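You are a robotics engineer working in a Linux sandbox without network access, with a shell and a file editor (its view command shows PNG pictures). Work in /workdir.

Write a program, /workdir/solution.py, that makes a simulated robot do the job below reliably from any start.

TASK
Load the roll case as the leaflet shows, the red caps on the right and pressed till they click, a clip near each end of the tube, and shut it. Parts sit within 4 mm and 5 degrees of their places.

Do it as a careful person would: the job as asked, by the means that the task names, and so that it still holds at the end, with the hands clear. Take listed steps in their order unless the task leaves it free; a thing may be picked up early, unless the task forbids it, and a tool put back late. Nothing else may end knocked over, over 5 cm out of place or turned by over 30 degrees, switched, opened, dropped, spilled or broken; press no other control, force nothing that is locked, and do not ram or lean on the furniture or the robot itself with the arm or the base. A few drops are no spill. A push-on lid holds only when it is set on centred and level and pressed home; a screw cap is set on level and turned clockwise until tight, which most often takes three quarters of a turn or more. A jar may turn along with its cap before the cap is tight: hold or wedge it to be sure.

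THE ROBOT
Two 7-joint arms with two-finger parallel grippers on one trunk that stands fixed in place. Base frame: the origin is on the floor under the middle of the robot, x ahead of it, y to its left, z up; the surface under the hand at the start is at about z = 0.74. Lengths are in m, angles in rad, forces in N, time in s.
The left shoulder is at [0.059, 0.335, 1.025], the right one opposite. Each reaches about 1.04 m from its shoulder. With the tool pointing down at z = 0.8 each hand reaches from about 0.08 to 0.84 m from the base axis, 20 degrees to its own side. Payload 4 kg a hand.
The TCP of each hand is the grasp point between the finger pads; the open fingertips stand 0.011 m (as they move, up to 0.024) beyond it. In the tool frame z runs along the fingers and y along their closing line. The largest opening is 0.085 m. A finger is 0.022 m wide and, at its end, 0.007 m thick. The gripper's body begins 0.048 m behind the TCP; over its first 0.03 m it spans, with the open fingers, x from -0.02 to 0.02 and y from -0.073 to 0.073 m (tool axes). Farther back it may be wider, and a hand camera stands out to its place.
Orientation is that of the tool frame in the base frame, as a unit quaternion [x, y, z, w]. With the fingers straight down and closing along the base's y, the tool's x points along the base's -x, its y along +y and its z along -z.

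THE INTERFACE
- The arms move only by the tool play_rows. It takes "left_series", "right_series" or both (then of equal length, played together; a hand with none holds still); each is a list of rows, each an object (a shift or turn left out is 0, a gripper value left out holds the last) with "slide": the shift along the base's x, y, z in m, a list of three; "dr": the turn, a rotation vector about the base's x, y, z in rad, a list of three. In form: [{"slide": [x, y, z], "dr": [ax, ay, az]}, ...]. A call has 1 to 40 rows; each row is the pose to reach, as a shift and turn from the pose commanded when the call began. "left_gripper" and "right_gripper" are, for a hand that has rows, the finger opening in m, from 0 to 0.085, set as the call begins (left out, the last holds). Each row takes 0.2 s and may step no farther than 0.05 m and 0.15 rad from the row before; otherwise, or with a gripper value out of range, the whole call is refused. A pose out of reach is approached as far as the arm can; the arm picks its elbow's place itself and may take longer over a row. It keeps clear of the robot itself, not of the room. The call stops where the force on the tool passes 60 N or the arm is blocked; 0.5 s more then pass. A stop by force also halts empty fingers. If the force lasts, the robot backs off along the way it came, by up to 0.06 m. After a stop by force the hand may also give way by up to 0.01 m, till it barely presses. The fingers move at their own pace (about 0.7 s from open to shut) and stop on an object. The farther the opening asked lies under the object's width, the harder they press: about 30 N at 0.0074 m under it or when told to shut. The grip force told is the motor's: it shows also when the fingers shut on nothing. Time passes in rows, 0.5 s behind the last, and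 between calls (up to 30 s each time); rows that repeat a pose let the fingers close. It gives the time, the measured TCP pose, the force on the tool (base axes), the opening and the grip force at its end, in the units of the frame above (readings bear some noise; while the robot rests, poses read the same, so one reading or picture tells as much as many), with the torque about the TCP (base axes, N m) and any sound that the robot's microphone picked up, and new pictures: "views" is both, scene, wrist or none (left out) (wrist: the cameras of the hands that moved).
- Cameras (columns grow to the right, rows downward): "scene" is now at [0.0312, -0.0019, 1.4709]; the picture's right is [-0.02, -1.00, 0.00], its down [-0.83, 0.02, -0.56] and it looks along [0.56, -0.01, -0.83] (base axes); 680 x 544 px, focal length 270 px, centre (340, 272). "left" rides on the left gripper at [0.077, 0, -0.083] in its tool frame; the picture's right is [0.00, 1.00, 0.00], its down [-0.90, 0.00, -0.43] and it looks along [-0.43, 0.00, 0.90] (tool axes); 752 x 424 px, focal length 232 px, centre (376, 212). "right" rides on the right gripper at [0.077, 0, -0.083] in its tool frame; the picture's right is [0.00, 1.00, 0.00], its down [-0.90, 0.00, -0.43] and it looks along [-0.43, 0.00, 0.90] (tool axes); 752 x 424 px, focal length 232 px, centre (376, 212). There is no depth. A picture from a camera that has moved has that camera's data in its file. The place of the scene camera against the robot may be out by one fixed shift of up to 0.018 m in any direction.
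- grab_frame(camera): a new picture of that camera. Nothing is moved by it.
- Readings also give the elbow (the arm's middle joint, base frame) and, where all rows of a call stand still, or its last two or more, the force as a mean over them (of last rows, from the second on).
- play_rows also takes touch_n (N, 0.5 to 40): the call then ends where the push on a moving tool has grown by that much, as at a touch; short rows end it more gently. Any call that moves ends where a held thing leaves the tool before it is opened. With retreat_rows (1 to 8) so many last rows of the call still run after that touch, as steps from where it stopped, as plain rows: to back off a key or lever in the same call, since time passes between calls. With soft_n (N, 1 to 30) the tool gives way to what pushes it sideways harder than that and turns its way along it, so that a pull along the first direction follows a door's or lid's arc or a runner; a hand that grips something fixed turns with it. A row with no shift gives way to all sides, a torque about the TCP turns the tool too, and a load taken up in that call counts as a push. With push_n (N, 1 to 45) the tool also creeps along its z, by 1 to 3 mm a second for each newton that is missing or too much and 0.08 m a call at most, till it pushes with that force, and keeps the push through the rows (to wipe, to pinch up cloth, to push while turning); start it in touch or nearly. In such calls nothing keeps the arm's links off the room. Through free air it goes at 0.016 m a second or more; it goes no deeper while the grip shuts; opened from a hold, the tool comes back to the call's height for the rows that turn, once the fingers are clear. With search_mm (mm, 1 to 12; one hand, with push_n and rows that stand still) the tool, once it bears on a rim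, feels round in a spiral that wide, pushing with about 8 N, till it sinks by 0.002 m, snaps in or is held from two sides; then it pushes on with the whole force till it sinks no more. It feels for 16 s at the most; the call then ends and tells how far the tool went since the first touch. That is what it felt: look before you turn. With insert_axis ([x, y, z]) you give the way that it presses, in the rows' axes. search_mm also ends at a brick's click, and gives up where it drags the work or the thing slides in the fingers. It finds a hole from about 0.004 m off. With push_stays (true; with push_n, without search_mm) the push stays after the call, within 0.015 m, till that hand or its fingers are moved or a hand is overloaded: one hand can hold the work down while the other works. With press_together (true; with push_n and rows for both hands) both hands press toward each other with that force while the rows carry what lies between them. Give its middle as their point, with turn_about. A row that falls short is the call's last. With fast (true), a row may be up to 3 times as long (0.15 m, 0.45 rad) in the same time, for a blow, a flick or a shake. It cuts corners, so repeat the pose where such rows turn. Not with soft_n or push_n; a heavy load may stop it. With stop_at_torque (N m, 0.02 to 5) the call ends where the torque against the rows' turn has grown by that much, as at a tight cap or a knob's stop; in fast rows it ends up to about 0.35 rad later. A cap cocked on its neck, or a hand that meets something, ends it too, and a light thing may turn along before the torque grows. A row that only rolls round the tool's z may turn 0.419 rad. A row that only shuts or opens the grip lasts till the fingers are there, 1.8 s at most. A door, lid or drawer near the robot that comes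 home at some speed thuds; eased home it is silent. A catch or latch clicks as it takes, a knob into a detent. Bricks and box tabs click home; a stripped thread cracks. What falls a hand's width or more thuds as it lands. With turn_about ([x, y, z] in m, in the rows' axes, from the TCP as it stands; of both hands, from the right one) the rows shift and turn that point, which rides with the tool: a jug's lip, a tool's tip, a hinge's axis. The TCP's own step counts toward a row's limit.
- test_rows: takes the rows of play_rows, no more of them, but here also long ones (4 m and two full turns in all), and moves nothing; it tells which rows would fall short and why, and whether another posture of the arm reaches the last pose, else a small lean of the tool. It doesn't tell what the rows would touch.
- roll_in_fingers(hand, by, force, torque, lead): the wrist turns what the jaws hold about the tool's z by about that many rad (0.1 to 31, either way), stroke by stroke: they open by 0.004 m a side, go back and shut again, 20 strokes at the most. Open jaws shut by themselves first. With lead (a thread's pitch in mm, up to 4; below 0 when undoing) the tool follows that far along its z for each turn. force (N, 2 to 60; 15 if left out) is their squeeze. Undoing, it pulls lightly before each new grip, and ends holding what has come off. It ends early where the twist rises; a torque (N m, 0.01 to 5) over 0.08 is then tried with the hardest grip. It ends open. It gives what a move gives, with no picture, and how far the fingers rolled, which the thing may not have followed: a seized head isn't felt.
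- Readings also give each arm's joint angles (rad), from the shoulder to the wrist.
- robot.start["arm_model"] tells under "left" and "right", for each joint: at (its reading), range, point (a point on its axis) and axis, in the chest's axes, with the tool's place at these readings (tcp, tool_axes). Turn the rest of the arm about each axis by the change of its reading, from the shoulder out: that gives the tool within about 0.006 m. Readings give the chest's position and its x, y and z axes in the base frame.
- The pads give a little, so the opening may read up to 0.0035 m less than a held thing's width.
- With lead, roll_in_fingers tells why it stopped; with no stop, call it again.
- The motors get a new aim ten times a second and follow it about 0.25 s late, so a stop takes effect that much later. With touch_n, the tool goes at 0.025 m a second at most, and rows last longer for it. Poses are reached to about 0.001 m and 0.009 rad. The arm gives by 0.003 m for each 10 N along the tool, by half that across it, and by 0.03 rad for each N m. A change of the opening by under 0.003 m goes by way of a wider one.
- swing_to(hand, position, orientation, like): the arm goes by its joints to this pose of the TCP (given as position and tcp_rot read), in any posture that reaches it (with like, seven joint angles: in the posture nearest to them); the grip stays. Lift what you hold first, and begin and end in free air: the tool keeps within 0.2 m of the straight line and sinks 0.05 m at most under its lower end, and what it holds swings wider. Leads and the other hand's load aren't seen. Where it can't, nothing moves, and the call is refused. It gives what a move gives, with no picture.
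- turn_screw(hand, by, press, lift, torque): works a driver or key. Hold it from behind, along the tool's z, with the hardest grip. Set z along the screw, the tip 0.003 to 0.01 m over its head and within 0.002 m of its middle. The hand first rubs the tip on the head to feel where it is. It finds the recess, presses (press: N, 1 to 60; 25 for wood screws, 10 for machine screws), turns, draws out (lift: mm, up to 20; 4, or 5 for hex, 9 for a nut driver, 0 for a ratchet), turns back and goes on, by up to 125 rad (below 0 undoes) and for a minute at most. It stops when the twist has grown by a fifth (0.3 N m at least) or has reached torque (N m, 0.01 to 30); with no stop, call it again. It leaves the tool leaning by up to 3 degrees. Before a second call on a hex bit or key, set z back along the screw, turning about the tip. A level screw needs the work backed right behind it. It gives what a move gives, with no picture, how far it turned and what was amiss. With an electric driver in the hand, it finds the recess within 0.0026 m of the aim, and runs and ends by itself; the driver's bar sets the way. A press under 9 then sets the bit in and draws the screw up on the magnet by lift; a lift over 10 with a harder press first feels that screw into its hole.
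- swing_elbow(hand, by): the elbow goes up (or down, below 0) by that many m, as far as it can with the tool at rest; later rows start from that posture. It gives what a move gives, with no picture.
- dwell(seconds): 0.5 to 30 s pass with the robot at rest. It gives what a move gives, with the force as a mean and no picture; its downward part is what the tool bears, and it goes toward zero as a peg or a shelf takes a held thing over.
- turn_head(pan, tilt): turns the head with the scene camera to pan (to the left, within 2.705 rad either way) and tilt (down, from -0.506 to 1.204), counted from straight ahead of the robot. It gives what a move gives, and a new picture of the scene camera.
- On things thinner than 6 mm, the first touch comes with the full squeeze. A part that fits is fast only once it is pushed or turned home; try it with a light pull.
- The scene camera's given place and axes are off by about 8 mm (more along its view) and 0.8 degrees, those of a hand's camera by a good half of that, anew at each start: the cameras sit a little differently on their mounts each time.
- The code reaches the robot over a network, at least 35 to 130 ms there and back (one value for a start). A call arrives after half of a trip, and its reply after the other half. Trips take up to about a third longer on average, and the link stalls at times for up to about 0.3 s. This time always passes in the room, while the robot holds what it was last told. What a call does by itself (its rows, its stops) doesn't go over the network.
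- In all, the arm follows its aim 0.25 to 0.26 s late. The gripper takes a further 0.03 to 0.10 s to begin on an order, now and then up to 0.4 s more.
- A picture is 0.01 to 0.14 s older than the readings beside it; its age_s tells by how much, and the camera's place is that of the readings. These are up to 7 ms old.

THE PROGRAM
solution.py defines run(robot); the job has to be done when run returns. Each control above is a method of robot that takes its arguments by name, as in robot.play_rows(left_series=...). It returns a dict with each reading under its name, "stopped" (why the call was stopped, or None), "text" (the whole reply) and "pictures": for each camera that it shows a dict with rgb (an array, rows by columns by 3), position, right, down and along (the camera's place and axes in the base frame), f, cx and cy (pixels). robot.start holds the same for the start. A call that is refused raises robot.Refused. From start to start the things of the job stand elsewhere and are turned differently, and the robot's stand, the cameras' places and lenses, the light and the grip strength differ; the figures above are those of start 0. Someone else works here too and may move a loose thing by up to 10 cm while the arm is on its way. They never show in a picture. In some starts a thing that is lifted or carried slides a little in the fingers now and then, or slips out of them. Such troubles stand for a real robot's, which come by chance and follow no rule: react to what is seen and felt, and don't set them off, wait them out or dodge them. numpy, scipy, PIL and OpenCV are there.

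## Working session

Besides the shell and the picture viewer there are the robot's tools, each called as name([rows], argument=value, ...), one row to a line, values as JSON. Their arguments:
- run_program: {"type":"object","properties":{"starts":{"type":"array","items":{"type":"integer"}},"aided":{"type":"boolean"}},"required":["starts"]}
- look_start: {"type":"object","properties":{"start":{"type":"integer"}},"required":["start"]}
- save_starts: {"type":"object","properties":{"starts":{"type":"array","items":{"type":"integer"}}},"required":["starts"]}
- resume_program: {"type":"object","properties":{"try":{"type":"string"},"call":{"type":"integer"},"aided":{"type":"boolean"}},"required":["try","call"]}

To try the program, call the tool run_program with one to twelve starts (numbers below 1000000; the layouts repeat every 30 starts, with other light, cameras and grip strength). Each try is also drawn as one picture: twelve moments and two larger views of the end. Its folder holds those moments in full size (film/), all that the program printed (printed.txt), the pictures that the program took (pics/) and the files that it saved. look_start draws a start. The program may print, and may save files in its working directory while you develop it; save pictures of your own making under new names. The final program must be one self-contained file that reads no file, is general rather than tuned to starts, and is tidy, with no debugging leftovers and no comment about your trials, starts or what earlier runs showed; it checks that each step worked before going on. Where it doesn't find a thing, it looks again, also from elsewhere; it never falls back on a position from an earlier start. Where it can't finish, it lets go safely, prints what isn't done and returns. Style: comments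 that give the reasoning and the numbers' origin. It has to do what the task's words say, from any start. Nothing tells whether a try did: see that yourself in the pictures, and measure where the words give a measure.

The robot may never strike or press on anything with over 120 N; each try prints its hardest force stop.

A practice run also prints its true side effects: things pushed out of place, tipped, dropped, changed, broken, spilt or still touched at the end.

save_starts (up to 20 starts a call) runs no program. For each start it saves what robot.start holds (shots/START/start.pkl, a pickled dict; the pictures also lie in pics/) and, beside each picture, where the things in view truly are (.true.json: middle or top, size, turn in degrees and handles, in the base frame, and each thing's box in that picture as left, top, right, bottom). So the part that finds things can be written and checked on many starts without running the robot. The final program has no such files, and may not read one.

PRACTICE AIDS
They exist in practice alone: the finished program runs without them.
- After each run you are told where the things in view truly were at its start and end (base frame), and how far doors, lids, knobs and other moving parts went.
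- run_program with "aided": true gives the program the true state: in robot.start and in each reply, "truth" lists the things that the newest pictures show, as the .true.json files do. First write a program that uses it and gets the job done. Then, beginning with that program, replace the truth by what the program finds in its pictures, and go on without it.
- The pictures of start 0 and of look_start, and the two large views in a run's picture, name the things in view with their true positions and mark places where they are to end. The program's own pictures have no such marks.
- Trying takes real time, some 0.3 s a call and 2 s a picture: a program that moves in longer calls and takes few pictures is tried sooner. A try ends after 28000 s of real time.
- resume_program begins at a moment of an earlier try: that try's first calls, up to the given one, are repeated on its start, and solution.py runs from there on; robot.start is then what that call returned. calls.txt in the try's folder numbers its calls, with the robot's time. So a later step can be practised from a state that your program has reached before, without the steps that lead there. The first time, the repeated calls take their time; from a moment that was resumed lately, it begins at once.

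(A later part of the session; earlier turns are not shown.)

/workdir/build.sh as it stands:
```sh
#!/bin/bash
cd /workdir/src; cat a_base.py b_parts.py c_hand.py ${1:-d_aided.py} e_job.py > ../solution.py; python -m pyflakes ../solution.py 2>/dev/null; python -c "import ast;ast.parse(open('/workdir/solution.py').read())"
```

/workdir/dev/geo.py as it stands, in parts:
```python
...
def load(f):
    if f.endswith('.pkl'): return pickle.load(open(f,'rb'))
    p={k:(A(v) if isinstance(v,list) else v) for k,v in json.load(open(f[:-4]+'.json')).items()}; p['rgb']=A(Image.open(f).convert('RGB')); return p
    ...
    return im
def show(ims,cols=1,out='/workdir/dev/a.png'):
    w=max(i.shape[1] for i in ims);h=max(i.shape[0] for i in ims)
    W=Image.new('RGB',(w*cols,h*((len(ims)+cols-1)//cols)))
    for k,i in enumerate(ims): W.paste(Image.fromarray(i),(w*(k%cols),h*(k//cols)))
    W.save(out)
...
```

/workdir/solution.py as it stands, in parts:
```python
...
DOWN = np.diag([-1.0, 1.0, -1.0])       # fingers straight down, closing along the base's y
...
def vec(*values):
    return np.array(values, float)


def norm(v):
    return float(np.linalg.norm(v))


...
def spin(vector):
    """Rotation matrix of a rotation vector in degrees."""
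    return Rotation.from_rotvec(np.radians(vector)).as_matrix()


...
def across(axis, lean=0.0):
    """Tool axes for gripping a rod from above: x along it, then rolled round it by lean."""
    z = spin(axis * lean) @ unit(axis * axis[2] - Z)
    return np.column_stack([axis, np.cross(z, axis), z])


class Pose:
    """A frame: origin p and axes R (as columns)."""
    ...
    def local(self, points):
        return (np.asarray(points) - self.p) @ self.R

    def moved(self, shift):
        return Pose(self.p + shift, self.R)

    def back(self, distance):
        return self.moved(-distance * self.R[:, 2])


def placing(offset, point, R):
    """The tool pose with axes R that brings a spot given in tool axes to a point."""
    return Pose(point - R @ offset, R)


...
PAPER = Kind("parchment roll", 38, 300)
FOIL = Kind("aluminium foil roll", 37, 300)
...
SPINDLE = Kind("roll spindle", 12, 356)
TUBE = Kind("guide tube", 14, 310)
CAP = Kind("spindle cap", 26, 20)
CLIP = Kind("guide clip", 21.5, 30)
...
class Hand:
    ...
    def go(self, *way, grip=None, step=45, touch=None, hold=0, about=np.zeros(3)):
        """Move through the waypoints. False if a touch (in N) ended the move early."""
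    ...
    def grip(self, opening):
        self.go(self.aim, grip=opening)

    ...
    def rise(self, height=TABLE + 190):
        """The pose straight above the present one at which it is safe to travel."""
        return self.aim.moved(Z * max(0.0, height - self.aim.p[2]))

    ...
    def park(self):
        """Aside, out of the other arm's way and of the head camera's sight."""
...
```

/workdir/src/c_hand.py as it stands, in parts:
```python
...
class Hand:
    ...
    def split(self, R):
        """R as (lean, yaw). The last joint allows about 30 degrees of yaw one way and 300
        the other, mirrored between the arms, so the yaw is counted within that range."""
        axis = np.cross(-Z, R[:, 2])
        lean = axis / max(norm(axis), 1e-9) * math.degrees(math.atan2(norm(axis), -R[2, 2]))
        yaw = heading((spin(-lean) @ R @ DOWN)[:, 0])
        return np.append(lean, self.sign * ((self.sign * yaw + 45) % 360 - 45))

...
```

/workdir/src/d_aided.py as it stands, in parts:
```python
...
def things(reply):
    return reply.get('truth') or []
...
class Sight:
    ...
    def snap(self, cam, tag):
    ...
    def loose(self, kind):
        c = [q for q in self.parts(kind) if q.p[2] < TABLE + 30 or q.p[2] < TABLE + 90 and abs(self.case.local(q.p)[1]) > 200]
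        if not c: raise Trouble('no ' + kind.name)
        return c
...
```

```bash
cd /workdir; python - <<'E'
import pickle,glob,numpy as np
prev={}
for f in sorted(glob.glob('runs/023_start6/p*.pkl')):
    p=pickle.load(open(f,'rb'))
    s=[(t['name'][-4:],[round(1000*v) for v in t['centre'][:2]],t['yaw']) for t in p['truth'] if t['name'] in('guide clip','fittings tray','spindle cap') and t['centre'][2]<0.77]
    if p['cam']=='scene' and s!=prev: print(f[-22:],s); prev=s
E
grep -n "FIT spindle" -A14 runs/023_start6/printed.txt | sed -E 's/ el[0-9.]+ s-?[0-9]+ q\[[^]]*\]//' | cut -c1-130 | grep -v ELBOW| head -60; grep -n "HOLD  spindle" runs/023_start7/printed.txt | sed -E 's/ el[0-9.]+ s-?[0-9]+ q\[[^]]*\]//' | cut -c1-130 | awk '$NF!="t90"' | head -30
```

```text
/p001_scene_survey.pkl [('clip', [344, 106], 6.0), ('clip', [344, -28], -86.0), (' cap', [347, -78], 94.0), (' cap', [350, -126], 94.0), (' cap', [334, -179], 168.0)]
t6/p018_scene_held.pkl [('clip', [344, 106], 6.0), ('clip', [344, -28], -86.0), (' cap', [347, -78], 94.0), (' cap', [350, -126], 94.0), (' cap', [334, -179], 168.0), ('tray', [347, -78], -86.0)]
rt6/p028_scene_rod.pkl [('clip', [344, 106], 6.0), ('clip', [344, -28], -86.0), (' cap', [347, -78], 94.0), (' cap', [350, -126], 94.0), (' cap', [334, -179], 168.0)]
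t6/p034_scene_held.pkl [('clip', [344, 106], 6.0), ('clip', [344, -28], -86.0), (' cap', [347, -78], 94.0), (' cap', [350, -126], 94.0), (' cap', [334, -179], 168.0), ('tray', [347, -78], -86.0)]
rt6/p044_scene_rod.pkl [('clip', [344, 106], 6.0), ('clip', [344, -28], -86.0), (' cap', [347, -78], 94.0), (' cap', [350, -126], 94.0), (' cap', [334, -179], 168.0)]
t6/p050_scene_held.pkl [('clip', [344, 106], 6.0), ('clip', [344, -28], -86.0), (' cap', [347, -78], 94.0), (' cap', [350, -126], 94.0), (' cap', [334, -179], 168.0), ('tray', [347, -78], -86.0)]
rt6/p060_scene_fit.pkl [('clip', [344, 106], 6.0), ('clip', [344, -28], -86.0), (' cap', [347, -78], 94.0), (' cap', [350, -126], 94.0), (' cap', [334, -179], 168.0)]
rt6/p066_scene_fit.pkl [('clip', [344, 106], 6.0), ('clip', [412, -56], -134.0), (' cap', [353, -89], 101.0), (' cap', [352, -132], 67.0), ('tray', [346, -83], -103.0)]
rt6/p072_scene_fit.pkl [('clip', [344, 106], 6.0), ('clip', [412, -56], -134.0), (' cap', [353, -89], 101.0), ('tray', [346, -83], -103.0)]
rt6/p078_scene_rod.pkl [('clip', [344, 106], 6.0), ('clip', [412, -56], -134.0), ('tray', [346, -83], -103.0)]
t6/p081_scene_rod2.pkl [('clip', [344, 106], 6.0), ('clip', [412, -56], -134.0)]
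rt6/p083_scene_fit.pkl [('clip', [344, 106], 6.0), ('clip', [412, -56], -134.0), ('tray', [346, -83], -103.0)]
t6/p089_scene_held.pkl [('clip', [412, -56], -134.0), ('tray', [346, -83], -103.0)]
322:FIT spindle cap [ 334. -179.  754.]
323-r 470.1 [ 372. -377.  946.] e[ 0.5  1.8 -0.4] F[1.0, -0.4, 0.1] g85.2
324-r 471.6 [ 354. -229.  864.] e[-0.1  1.6 -0.4] F[-0.1, 0.6, -0.5] g85.2
325-r 472.7 [ 354. -149.  864.] e[ 0.2  1.4 -0.8] F[-0.3, -0.2, 0.7] g85.2
326-r 474.6 [ 333. -134.  856.] e[ 0.7  0.9 -0.5] F[-1.0, -0.2, -0.7] g85.2
327-r 475.3 [ 330. -132.  854.] e[ 1.1  0.5 -0.9] F[-0.8, -0.5, -0.9] g85.2
328-r 476.9 [ 332. -160.  801.] e[ 0.7  0.2 -0.7] F[0.0, -1.1, -0.7] g37.7
329-r 477.8 [ 332. -160.  801.] e[ 0.3  0.5 -0.3] F[0.4, 0.0, -0.2] g37.7
330-r 479.6 [ 334. -174.  775.] e[0.5 0.1 0. ] F[-0.6, -0.6, 1.1] g37.7
331-r 483.0 [ 334. -174.  775.] e[0.3 0.3 0.6] F[-0.3, 0.3, 2.0] g27.2 HOLD ndle cap [ 3.5  0.7 21.1] t5
332-r 484.0 [ 334. -174.  865.] e[ 0.3 -0.3  0.2] F[-0.4, 0.9, -0.7] g26.2 HOLD ndle cap [ 3.5 -0.3 21.8] t4
334-r 487.3 [ 454. -238.  881.] e[0.2 0.4 0.1] F[0.0, -0.9, 0.1] g26.2 HOLD ndle cap [ 3.1 -0.1 21.3] t41
335-r 489.1 [ 574. -303.  897.] e[-0.3  1.5  0.1] F[0.5, 0.4, 0.2] g26.2 HOLD ndle cap [ 3.2 -0.2 20.7] t82
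336-r 490.4 [ 597. -272.  850.] e[-1.3  0.8 -0.7] F[-0.1, 0.0, 0.1] g26.2 HOLD ndle cap [ 3.5  0.6 21.5] t89
--
353:FIT spindle cap [ 352. -132.  754.]
354-r 514.1 [ 484. -233.  897.] e[-0.1 -1.2 -0.2] F[0.6, -0.8, -0.2] g85.1
356-r 518.0 [ 372. -182.  864.] e[0.5 0.2 0.3] F[-0.1, 0.1, 0.2] g85.1
358-r 520.6 [ 372. -102.  864.] e[-0.1  0.6 -0.7] F[-0.4, 0.6, -0.3] g85.1
359-r 522.3 [336. -87. 854.] e[ 0.7  0.5 -0.5] F[-1.1, 0.4, -0.4] g85.1
360-r 523.8 [ 345. -114.  801.] e[ 0.1  0.4 -0.6] F[0.5, 0.3, 0.3] g36.7
361-r 525.7 [ 350. -127.  775.] e[-1.1  0.4 -0.3] F[-0.1, -0.3, -0.3] g36.7
362-r 526.8 [ 350. -127.  775.] e[-0.2  0.  -0.5] F[-0.4, 0.6, -0.6] g25.6 HOLD ndle cap [ 4.7  0.1 20.4] t0
363-r 528.0 [ 350. -127.  865.] e[ 0.6  0.6 -0.2] F[0.5, -0.5, -0.5] g25.6 HOLD ndle cap [ 4.2  0.1 21. ] t0
364-r 529.8 [ 430. -205.  880.] e[0.4 1.  0.6] F[-0.1, -0.6, -0.6] g25.6 HOLD ndle cap [ 4.  -0.4 20.5] t39
365-r 531.5 [ 510. -283.  895.] e[-0.5  0.1 -0.1] F[-0.1, 1.5, -1.1] g25.6 HOLD ndle cap [ 4.3  0.  21.2] t78
366-r 532.9 [ 540. -267.  849.] e[ 0.6  1.5 -0.2] F[-1.4, 0.5, -0.4] g25.6 HOLD ndle cap [ 4.1 -0.6 21.2] t90
367-r 533.9 [ 540. -263.  789.] e[-0.5  0.1  0.5] F[-0.5, -0.3, -0.4] g25.6 HOLD ndle cap [ 4.1  0.2 20.5] t90
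--
383:FIT spindle cap [353. -89. 754.]
384-r 558.0 [ 456. -209.  897.] e[ 0.6  0.4 -0.6] F[0.5, 0.0, 0.3] g84.9
385-r 559.8 [ 373. -139.  864.] e[ 0.3 -0.4  0.2] F[-0.3, 0.3, -0.1] g84.9
386-r 560.8 [373. -59. 864.] e[-0.8  0.3 -0.2] F[0.0, 0.2, -0.3] g84.9
387-r 562.7 [352. -44. 856.] e[-0.5  0.4  0.1] F[-1.3, 0.2, -0.4] g84.9
388-r 563.6 [349. -42. 854.] e[-0.6  0.1 -0.9] F[0.5, 0.3, 0.3] g84.9
389-r 565.1 [351. -70. 801.] e[-0.3  0.4  0.3] F[-0.3, 0.3, -0.3] g37.2
390-r 567.0 [353. -84. 775.] e[ 0.1  0.1 -1. ] F[-0.4, -0.2, -0.2] g37.2
391-r 567.9 [353. -84. 775.] e[ 0.1  0.2 -0.9] F[0.7, -0.1, 0.2] g25.4 HOLD ndle cap [ 4.3 -0.  20.1] t0
392-r 568.9 [353. -84. 865.] e[-0.1  0.8  0.8] F[0.4, 0.2, 0.5] g25.4 HOLD ndle cap [ 4.4  0.2 19.7] t0
393-r 570.7 [ 411. -186.  881.] e[ 0.3 -0.3  0.4] F[-1.2, -0.2, 0.5] g25.4 HOLD ndle cap [ 4.2 -0.2 19.8] t42
394-r 572.6 [ 469. -288.  897.] e[ 0.3 -0.5 -0.3] F[-0.7, 0.3, 0.8] g25.4 HOLD ndle cap [ 4.6  0.3 20.1] t83
395-r 573.8 [ 482. -263.  850.] e[0.2 0.3 0.1] F[0.4, 0.4, 0.9] g25.4 HOLD ndle cap [ 4.  -0.3 19.8] t90
396-r 574.8 [ 482. -259.  790.] e[ 0.3  0.5 -0.1] F[0.0, 0.9, -0.9] g25.4 HOLD ndle cap [ 4.1 -0.6 19.6] t90
397-l 577.3 [ 461.  359. 1003.] e[-0.3  2.4 -1.4] F[0.1, 0.0, -0.4] g7.1
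79:l 136.0 [ 314. -334.  898.] e[1.3 1.1 0.8] F[-0.1, -0.5, -0.5] g11.8 HOLD  spindle [146.9   0.3  14.7] t86
80:l 137.9 [ 301. -299.  898.] e[1.1 0.7 1.5] F[0.1, 0.2, -1.1] g11.8 HOLD  spindle [147.1   0.   15. ] t89
92:l 157.6 [562. 323. 905.] e[1.9 0.7 1.8] F[0.0, 0.1, -0.8] g11.8 HOLD  spindle [146.4  -0.6  15.2] t95
93:l 158.8 [571. 363. 845.] e[ 2.1 -0.3  0.6] F[-0.1, 0.4, 0.2] g11.8 HOLD  spindle [146.4   0.2  15.7] t96
105:l 174.5 [571. 363. 845.] e[-0.2  0.2  0.4] F[-0.5, 0.6, 0.0] g11.8 HOLD  spindle [146.9  -0.3  15.4] t96
106:l 187.7 [566.  51. 811.] e[-0.5  1.1 -1. ] F[-0.1, -1.0, 0.0] g11.8 HOLD  spindle [146.8   0.6  16.3] t92
168:l 269.9 [ 312. -359.  895.] e[-2.   0.2  1.9] F[-0.2, -0.5, -1.0] g11.8 HOLD  spindle [149.3  -0.8  15.4] t82
169:l 271.7 [ 296. -313.  895.] e[-2.1  0.9  1.2] F[0.0, 0.5, -0.4] g11.8 HOLD  spindle [149.3  -0.6  14.8] t86
181:l 290.5 [514. 327. 906.] e[-2.7  1.4  2.5] F[-0.5, -0.8, -1.1] g11.8 HOLD  spindle [1.496e+02 1.000e-01 1.510e+01] t95
182:l 291.8 [516. 367. 847.] e[-0.4  0.   2.6] F[0.0, -0.5, -0.9] g11.8 HOLD  spindle [1.493e+02 1.000e-01 1.510e+01] t96
193:l 306.0 [516. 367. 847.] e[-0.4  0.2 -0.3] F[0.5, 0.4, -0.9] g11.8 HOLD  spindle [149.8   0.4  14.9] t96
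194:l 307.0 [516. 367. 847.] e[ 0.1 -0.1 -0.7] F[0.1, 0.0, -0.5] g11.8 HOLD  spindle [ 1.493e+02 -1.000e-01  1.580e+01] t96
195:l 320.4 [510.  52. 812.] e[-0.3 -0.1 -2.9] F[1.0, 0.0, 0.0] g11.8 HOLD  spindle [149.5   0.2  14.8] t91
254:l 402.4 [ 332. -447.  892.] e[-2.6  1.8  2.5] F[-0.4, -0.7, -0.9] g11.8 HOLD  spindle [147.1   0.6  27.4] t94
255:l 404.2 [ 312. -390.  892.] e[-2.6  1.7  2. ] F[-0.1, 0.4, 0.0] g11.8 HOLD  spindle [147.3  -0.2  27.5] t83
256:l 406.8 [ 292. -332.  892.] e[-1.5  0.4 -1.5] F[-0.7, -0.1, -0.5] g11.8 HOLD  spindle [147.9   0.3  27.7] t87
257:l 409.4 [ 310. -217.  894.] e[-0.  -0.1  0.8] F[-0.4, -0.1, -1.0] g11.8 HOLD  spindle [1.476e+02 1.000e-01 2.710e+01] t95
258:l 411.2 [403.  12. 899.] e[-1.1  1.   1.1] F[-0.3, 0.8, -0.8] g11.8 HOLD  spindle [148.1  -0.2  26.8] t95
259:l 412.2 [434.  89. 901.] e[-2.   2.1  3.8] F[-0.3, -0.6, -1.2] g11.8 HOLD  spindle [ 1.477e+02 -1.000e-01  2.720e+01] t95
260:l 413.3 [504.  87. 901.] e[-1.7  0.2  1.5] F[-0.8, -0.4, -1.0] g11.8 HOLD  spindle [147.7   0.2  27.5] t95
269:l 427.4 [464. 328. 906.] e[-2.5 -0.1 -0.5] F[0.9, -0.6, -0.9] g11.8 HOLD  spindle [148.2  -0.2  27.7] t96
270:l 429.4 [458. 368. 847.] e[-2.1  2.4  0.6] F[0.0, -0.4, -0.7] g11.8 HOLD  spindle [148.    0.7  27.9] t96
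283:l 445.9 [458. 368. 847.] e[-0.3 -0.4 -0.2] F[0.4, 0.6, -0.6] g11.8 HOLD  spindle [ 1.479e+02 -1.000e-01  2.730e+01] t96
284:l 446.9 [458. 368. 847.] e[ 0.9 -0.7 -0.3] F[-0.2, 0.5, -0.8] g11.8 HOLD  spindle [147.7   0.5  27.6] t96
285:l 460.1 [452.  56. 812.] e[ 0.2 -1.  -0.7] F[-3.3, 0.4, -0.8] g11.8 HOLD  spindle [148.3   1.1  26.9] t91
```

```bash
cd /workdir; ls runs/023_start5/*.pkl | sed 's/.*\///' | tr '\n' ' ' | sed 's/.pkl//g'; cat > dev/m.py <<'E'
import sys,pickle,glob
from PIL import Image
# m.py scale cols run:n[:crop] ...
sc,cols=float(sys.argv[1]),int(sys.argv[2]);ims=[]
for a in sys.argv[3:]:
    a=a.split(':');f=glob.glob(f'/workdir/runs/{a[0].replace("/","_start")}/p{int(a[1]):03d}_*.pkl')[0]
    im=Image.fromarray(pickle.load(open(f,'rb'))['rgb'])
    if len(a)>2: im=im.crop([int(v) for v in a[2].split(',')])
    ims.append(im.resize((int(im.width*sc),int(im.height*sc)),Image.LANCZOS))
w=max(i.width for i in ims);h=max(i.height for i in ims)
W=Image.new('RGB',(w*cols,h*((len(ims)+cols-1)//cols)))
for k,i in enumerate(ims): W.paste(i,(w*(k%cols),h*(k//cols)))
W.save('/workdir/dev/a.png')
E
python dev/m.py 1 2 023/5:2 023/5:4 023/5:13 023/5:14 023/5:16 023/5:17
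```

```text
p001_scene_survey p002_right_cal p003_right_cal p004_right_cal p005_right_cal p006_right_cal p007_left_cal p008_left_cal p009_left_cal p010_left_cal p011_left_cal p012_scene_rod p013_left_rodside p014_left_rodtop p015_scene_rod2 p016_left_hover p017_right_held p018_scene_held p019_scene_rod p020_left_rodside p021_left_rodtop p022_scene_rod2 p023_left_hover p024_right_held p025_scene_held p026_right_laid p027_right_laid p028_scene_rod p029_left_rodside p030_left_rodtop p031_scene_rod2 p032_left_hover p033_right_held p034_scene_held p035_scene_rod p036_left_rodside p037_left_rodtop p038_scene_rod2 p039_left_hover p040_right_held p041_scene_held p042_right_laid p043_right_laid p044_scene_rod p045_left_rodside p046_left_rodtop p047_scene_rod2 p048_left_hover p049_right_held p050_scene_held p051_scene_rod p052_left_rodside p053_left_rodtop p054_scene_rod2 p055_left_hover p056_right_held p057_scene_held p058_right_laid p059_right_laid p060_scene_fit p061_right_fit p062_right_fit p063_right_hover p064_right_hover p065_right_heldfit p066_scene_fit p067_right_fit p068_right_fit p069_right_hover p070_right_hover p071_scene_fit p072_right_fit p073_right_fit p074_right_hover p075_right_hover p076_right_heldfit p077_scene_fit p078_right_fit p079_right_fit p080_right_hover p081_right_hover p082_right_heldfit p083_scene_rod p084_right_rodside p085_right_rodtop p086_scene_rod2 p087_right_hover p088_scene_fit p089_left_fit p090_left_fit p091_left_hover p092_left_hover p093_left_held p094_scene_held p095_left_heldfit p096_scene_fit p097_left_fit p098_left_fit p099_left_hover p100_left_hover p101_left_held p102_scene_held p103_left_heldfit p104_left_held p105_scene_held p106_right_tube p107_scene_final 
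```

View /workdir/dev/a.png

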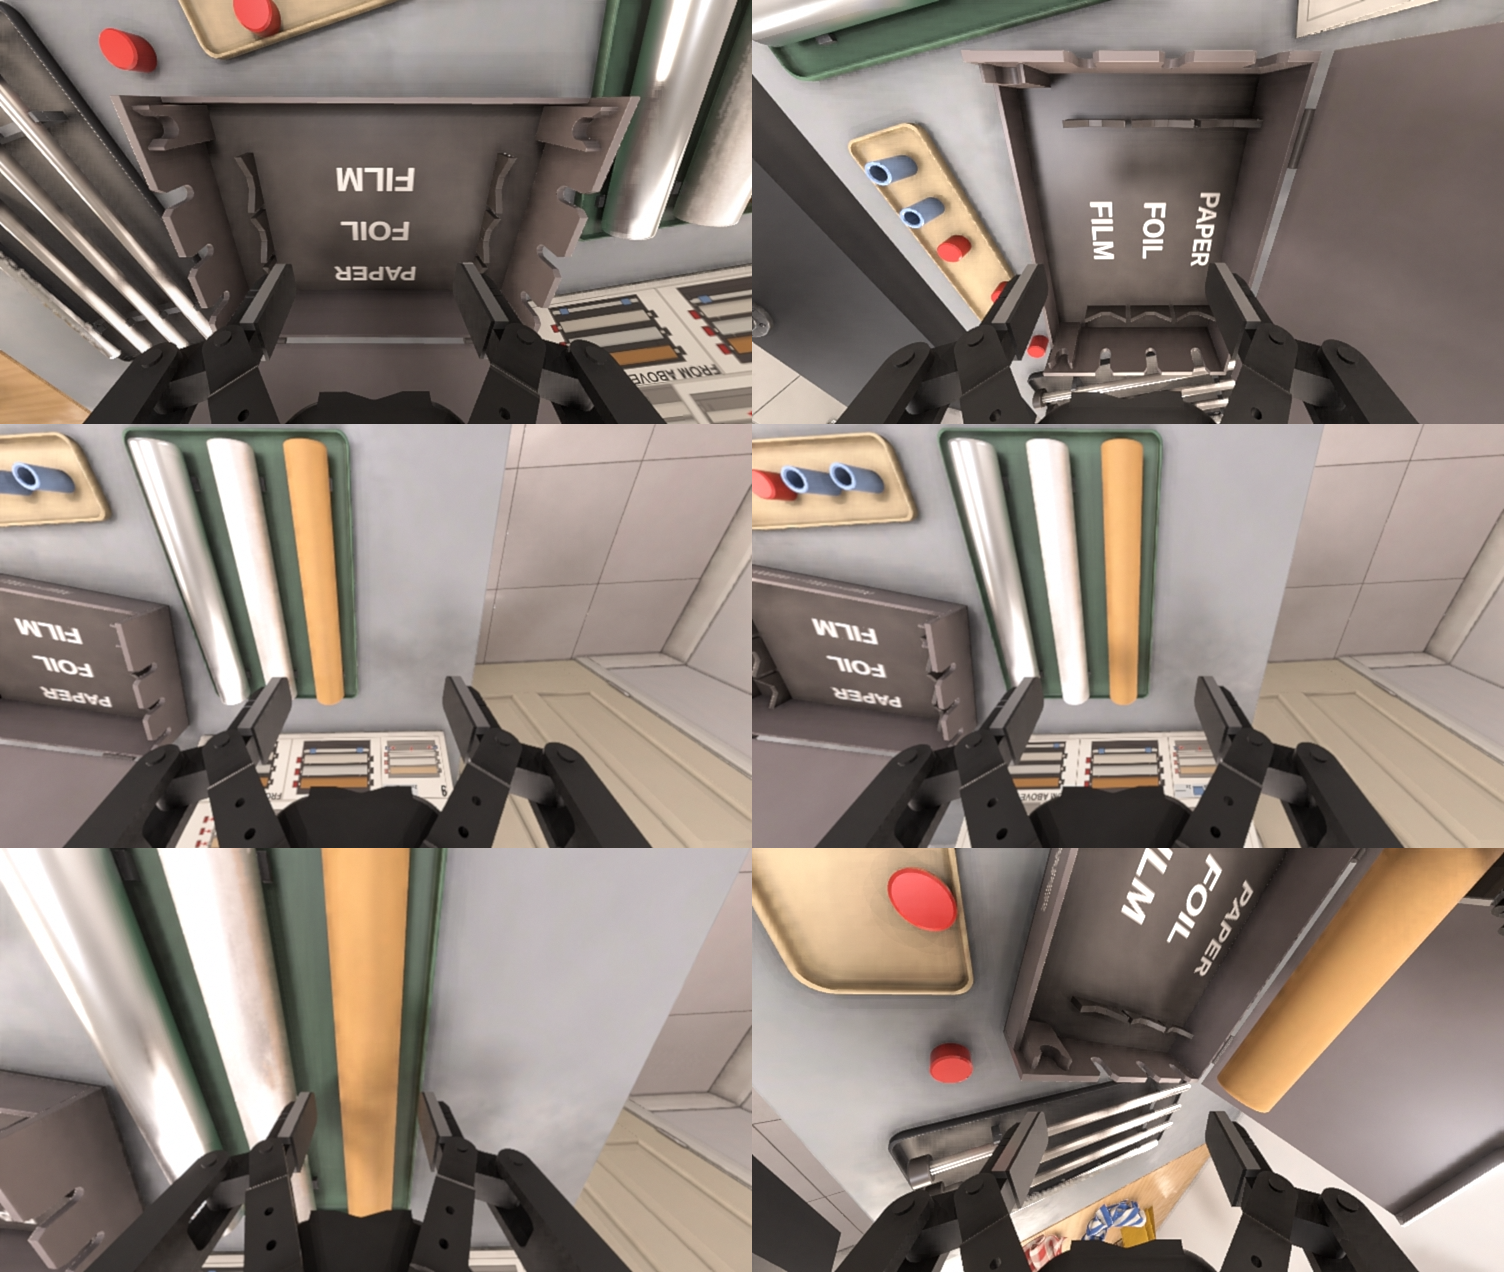

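```bash
cd /workdir; python dev/m.py 1 2 023/5:20 023/5:23 023/5:24 023/5:58 023/5:85 023/5:93
```

```text
(no output)
```

View /workdir/dev/a.png

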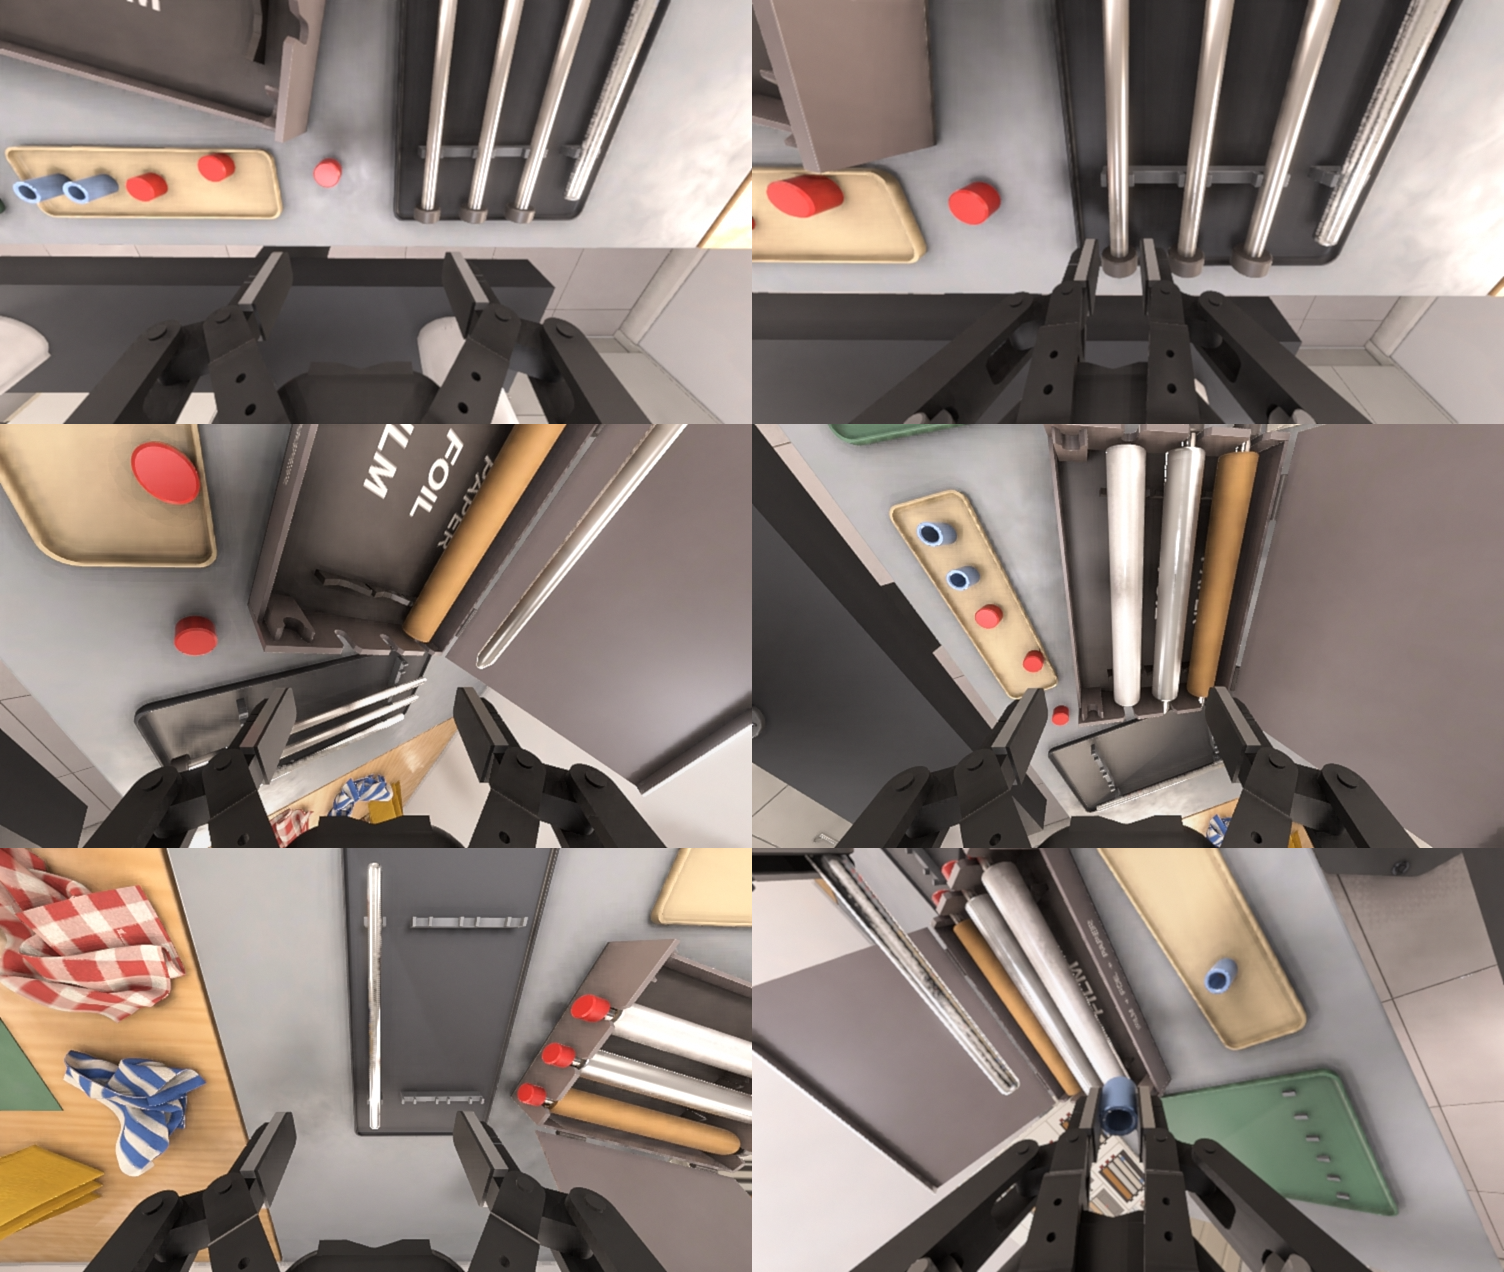

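```bash
cd /workdir; cp -r src src_023; python - <<'E'
s=open('src/d_aided.py').read()
s=s.replace("import pickle\n","import pickle, builtins\nLOGF = open('log.txt', 'w')\ndef print(*a):\n    builtins.print(*a, file=LOGF, flush=True)\n")
open('src/d_aided.py','w').write(s)
E
cat > dev/carry.py <<'E'

class Job2(Job):
    def run(self):
        S = self.sight
        S.snap = (lambda old: (lambda cam, tag: old(cam, tag) if tag in ('survey',) else S.all))(S.snap)
        self.left.park(); self.right.park()
        S.snap('scene', 'survey')
        S.rod = lambda hand, kind, hover: max(S.loose(kind), key=lambda q: q.p[1])
        for hand, kind in ((self.left, PAPER), (self.right, SPINDLE), (self.right, CAP), (self.left, CLIP), (self.right, TUBE), (self.left, FOIL)):
            S.all = things(hand.reading) or S.all
            part = max(S.loose(kind), key=lambda q: q.p[1] * hand.sign)
            if kind.length > 100:
                pose = placing(Z * (11 if kind.width > 20 else 15), part.p + part.axis * (-148 if kind is SPINDLE else 0), across(part.axis, 0))
            else:
                pose = placing(Z * 15, part.p, spin(Z * 90 * hand.sign) @ DOWN)
            try:
                hand.go(hand.rise(), pose.back(130), grip=kind.width + 12)
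                hand.go(pose.back(30), pose)
                hand.grip(0)
                print('GRASP', kind.name)
                first = None
                for shift in (Z * 30, Z * 130, vec(-50, 100 * hand.sign, 130), vec(0, -60 * hand.sign, 180), vec(-50, 100 * hand.sign, 130), Z * 130, Z * 30):
                    hand.go(pose.moved(shift))
                    c = [hand.pose.local(1000 * np.array(t['centre'])) for t in things(hand.reading) if t['name'] == kind.name]
                    c = min(c, key=lambda c: norm(c * vec(.1, 1, 1)))
                    if first is None: first = c
                    if norm(c - first) > 2.5 or hand.gap < 5:
                        builtins.print(kind.name, shift, 'moved in hand', (c - first).round(1), round(hand.gap, 1), hand.heard); first = c
                        if hand.gap < 5: break
                else:
                    hand.go(pose.back(1), touch=4)
                hand.grip(kind.width + 12)
                hand.go(pose.back(130))
                hand.go(Pose(vec(400, 500 * hand.sign, 1000), pose.R))
            except Trouble as t:
                builtins.print(kind.name, t); return

def run(robot):
    Job2(robot).run()
E
./build.sh; cat dev/carry.py >> solution.py
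```

```text
(no output)
```

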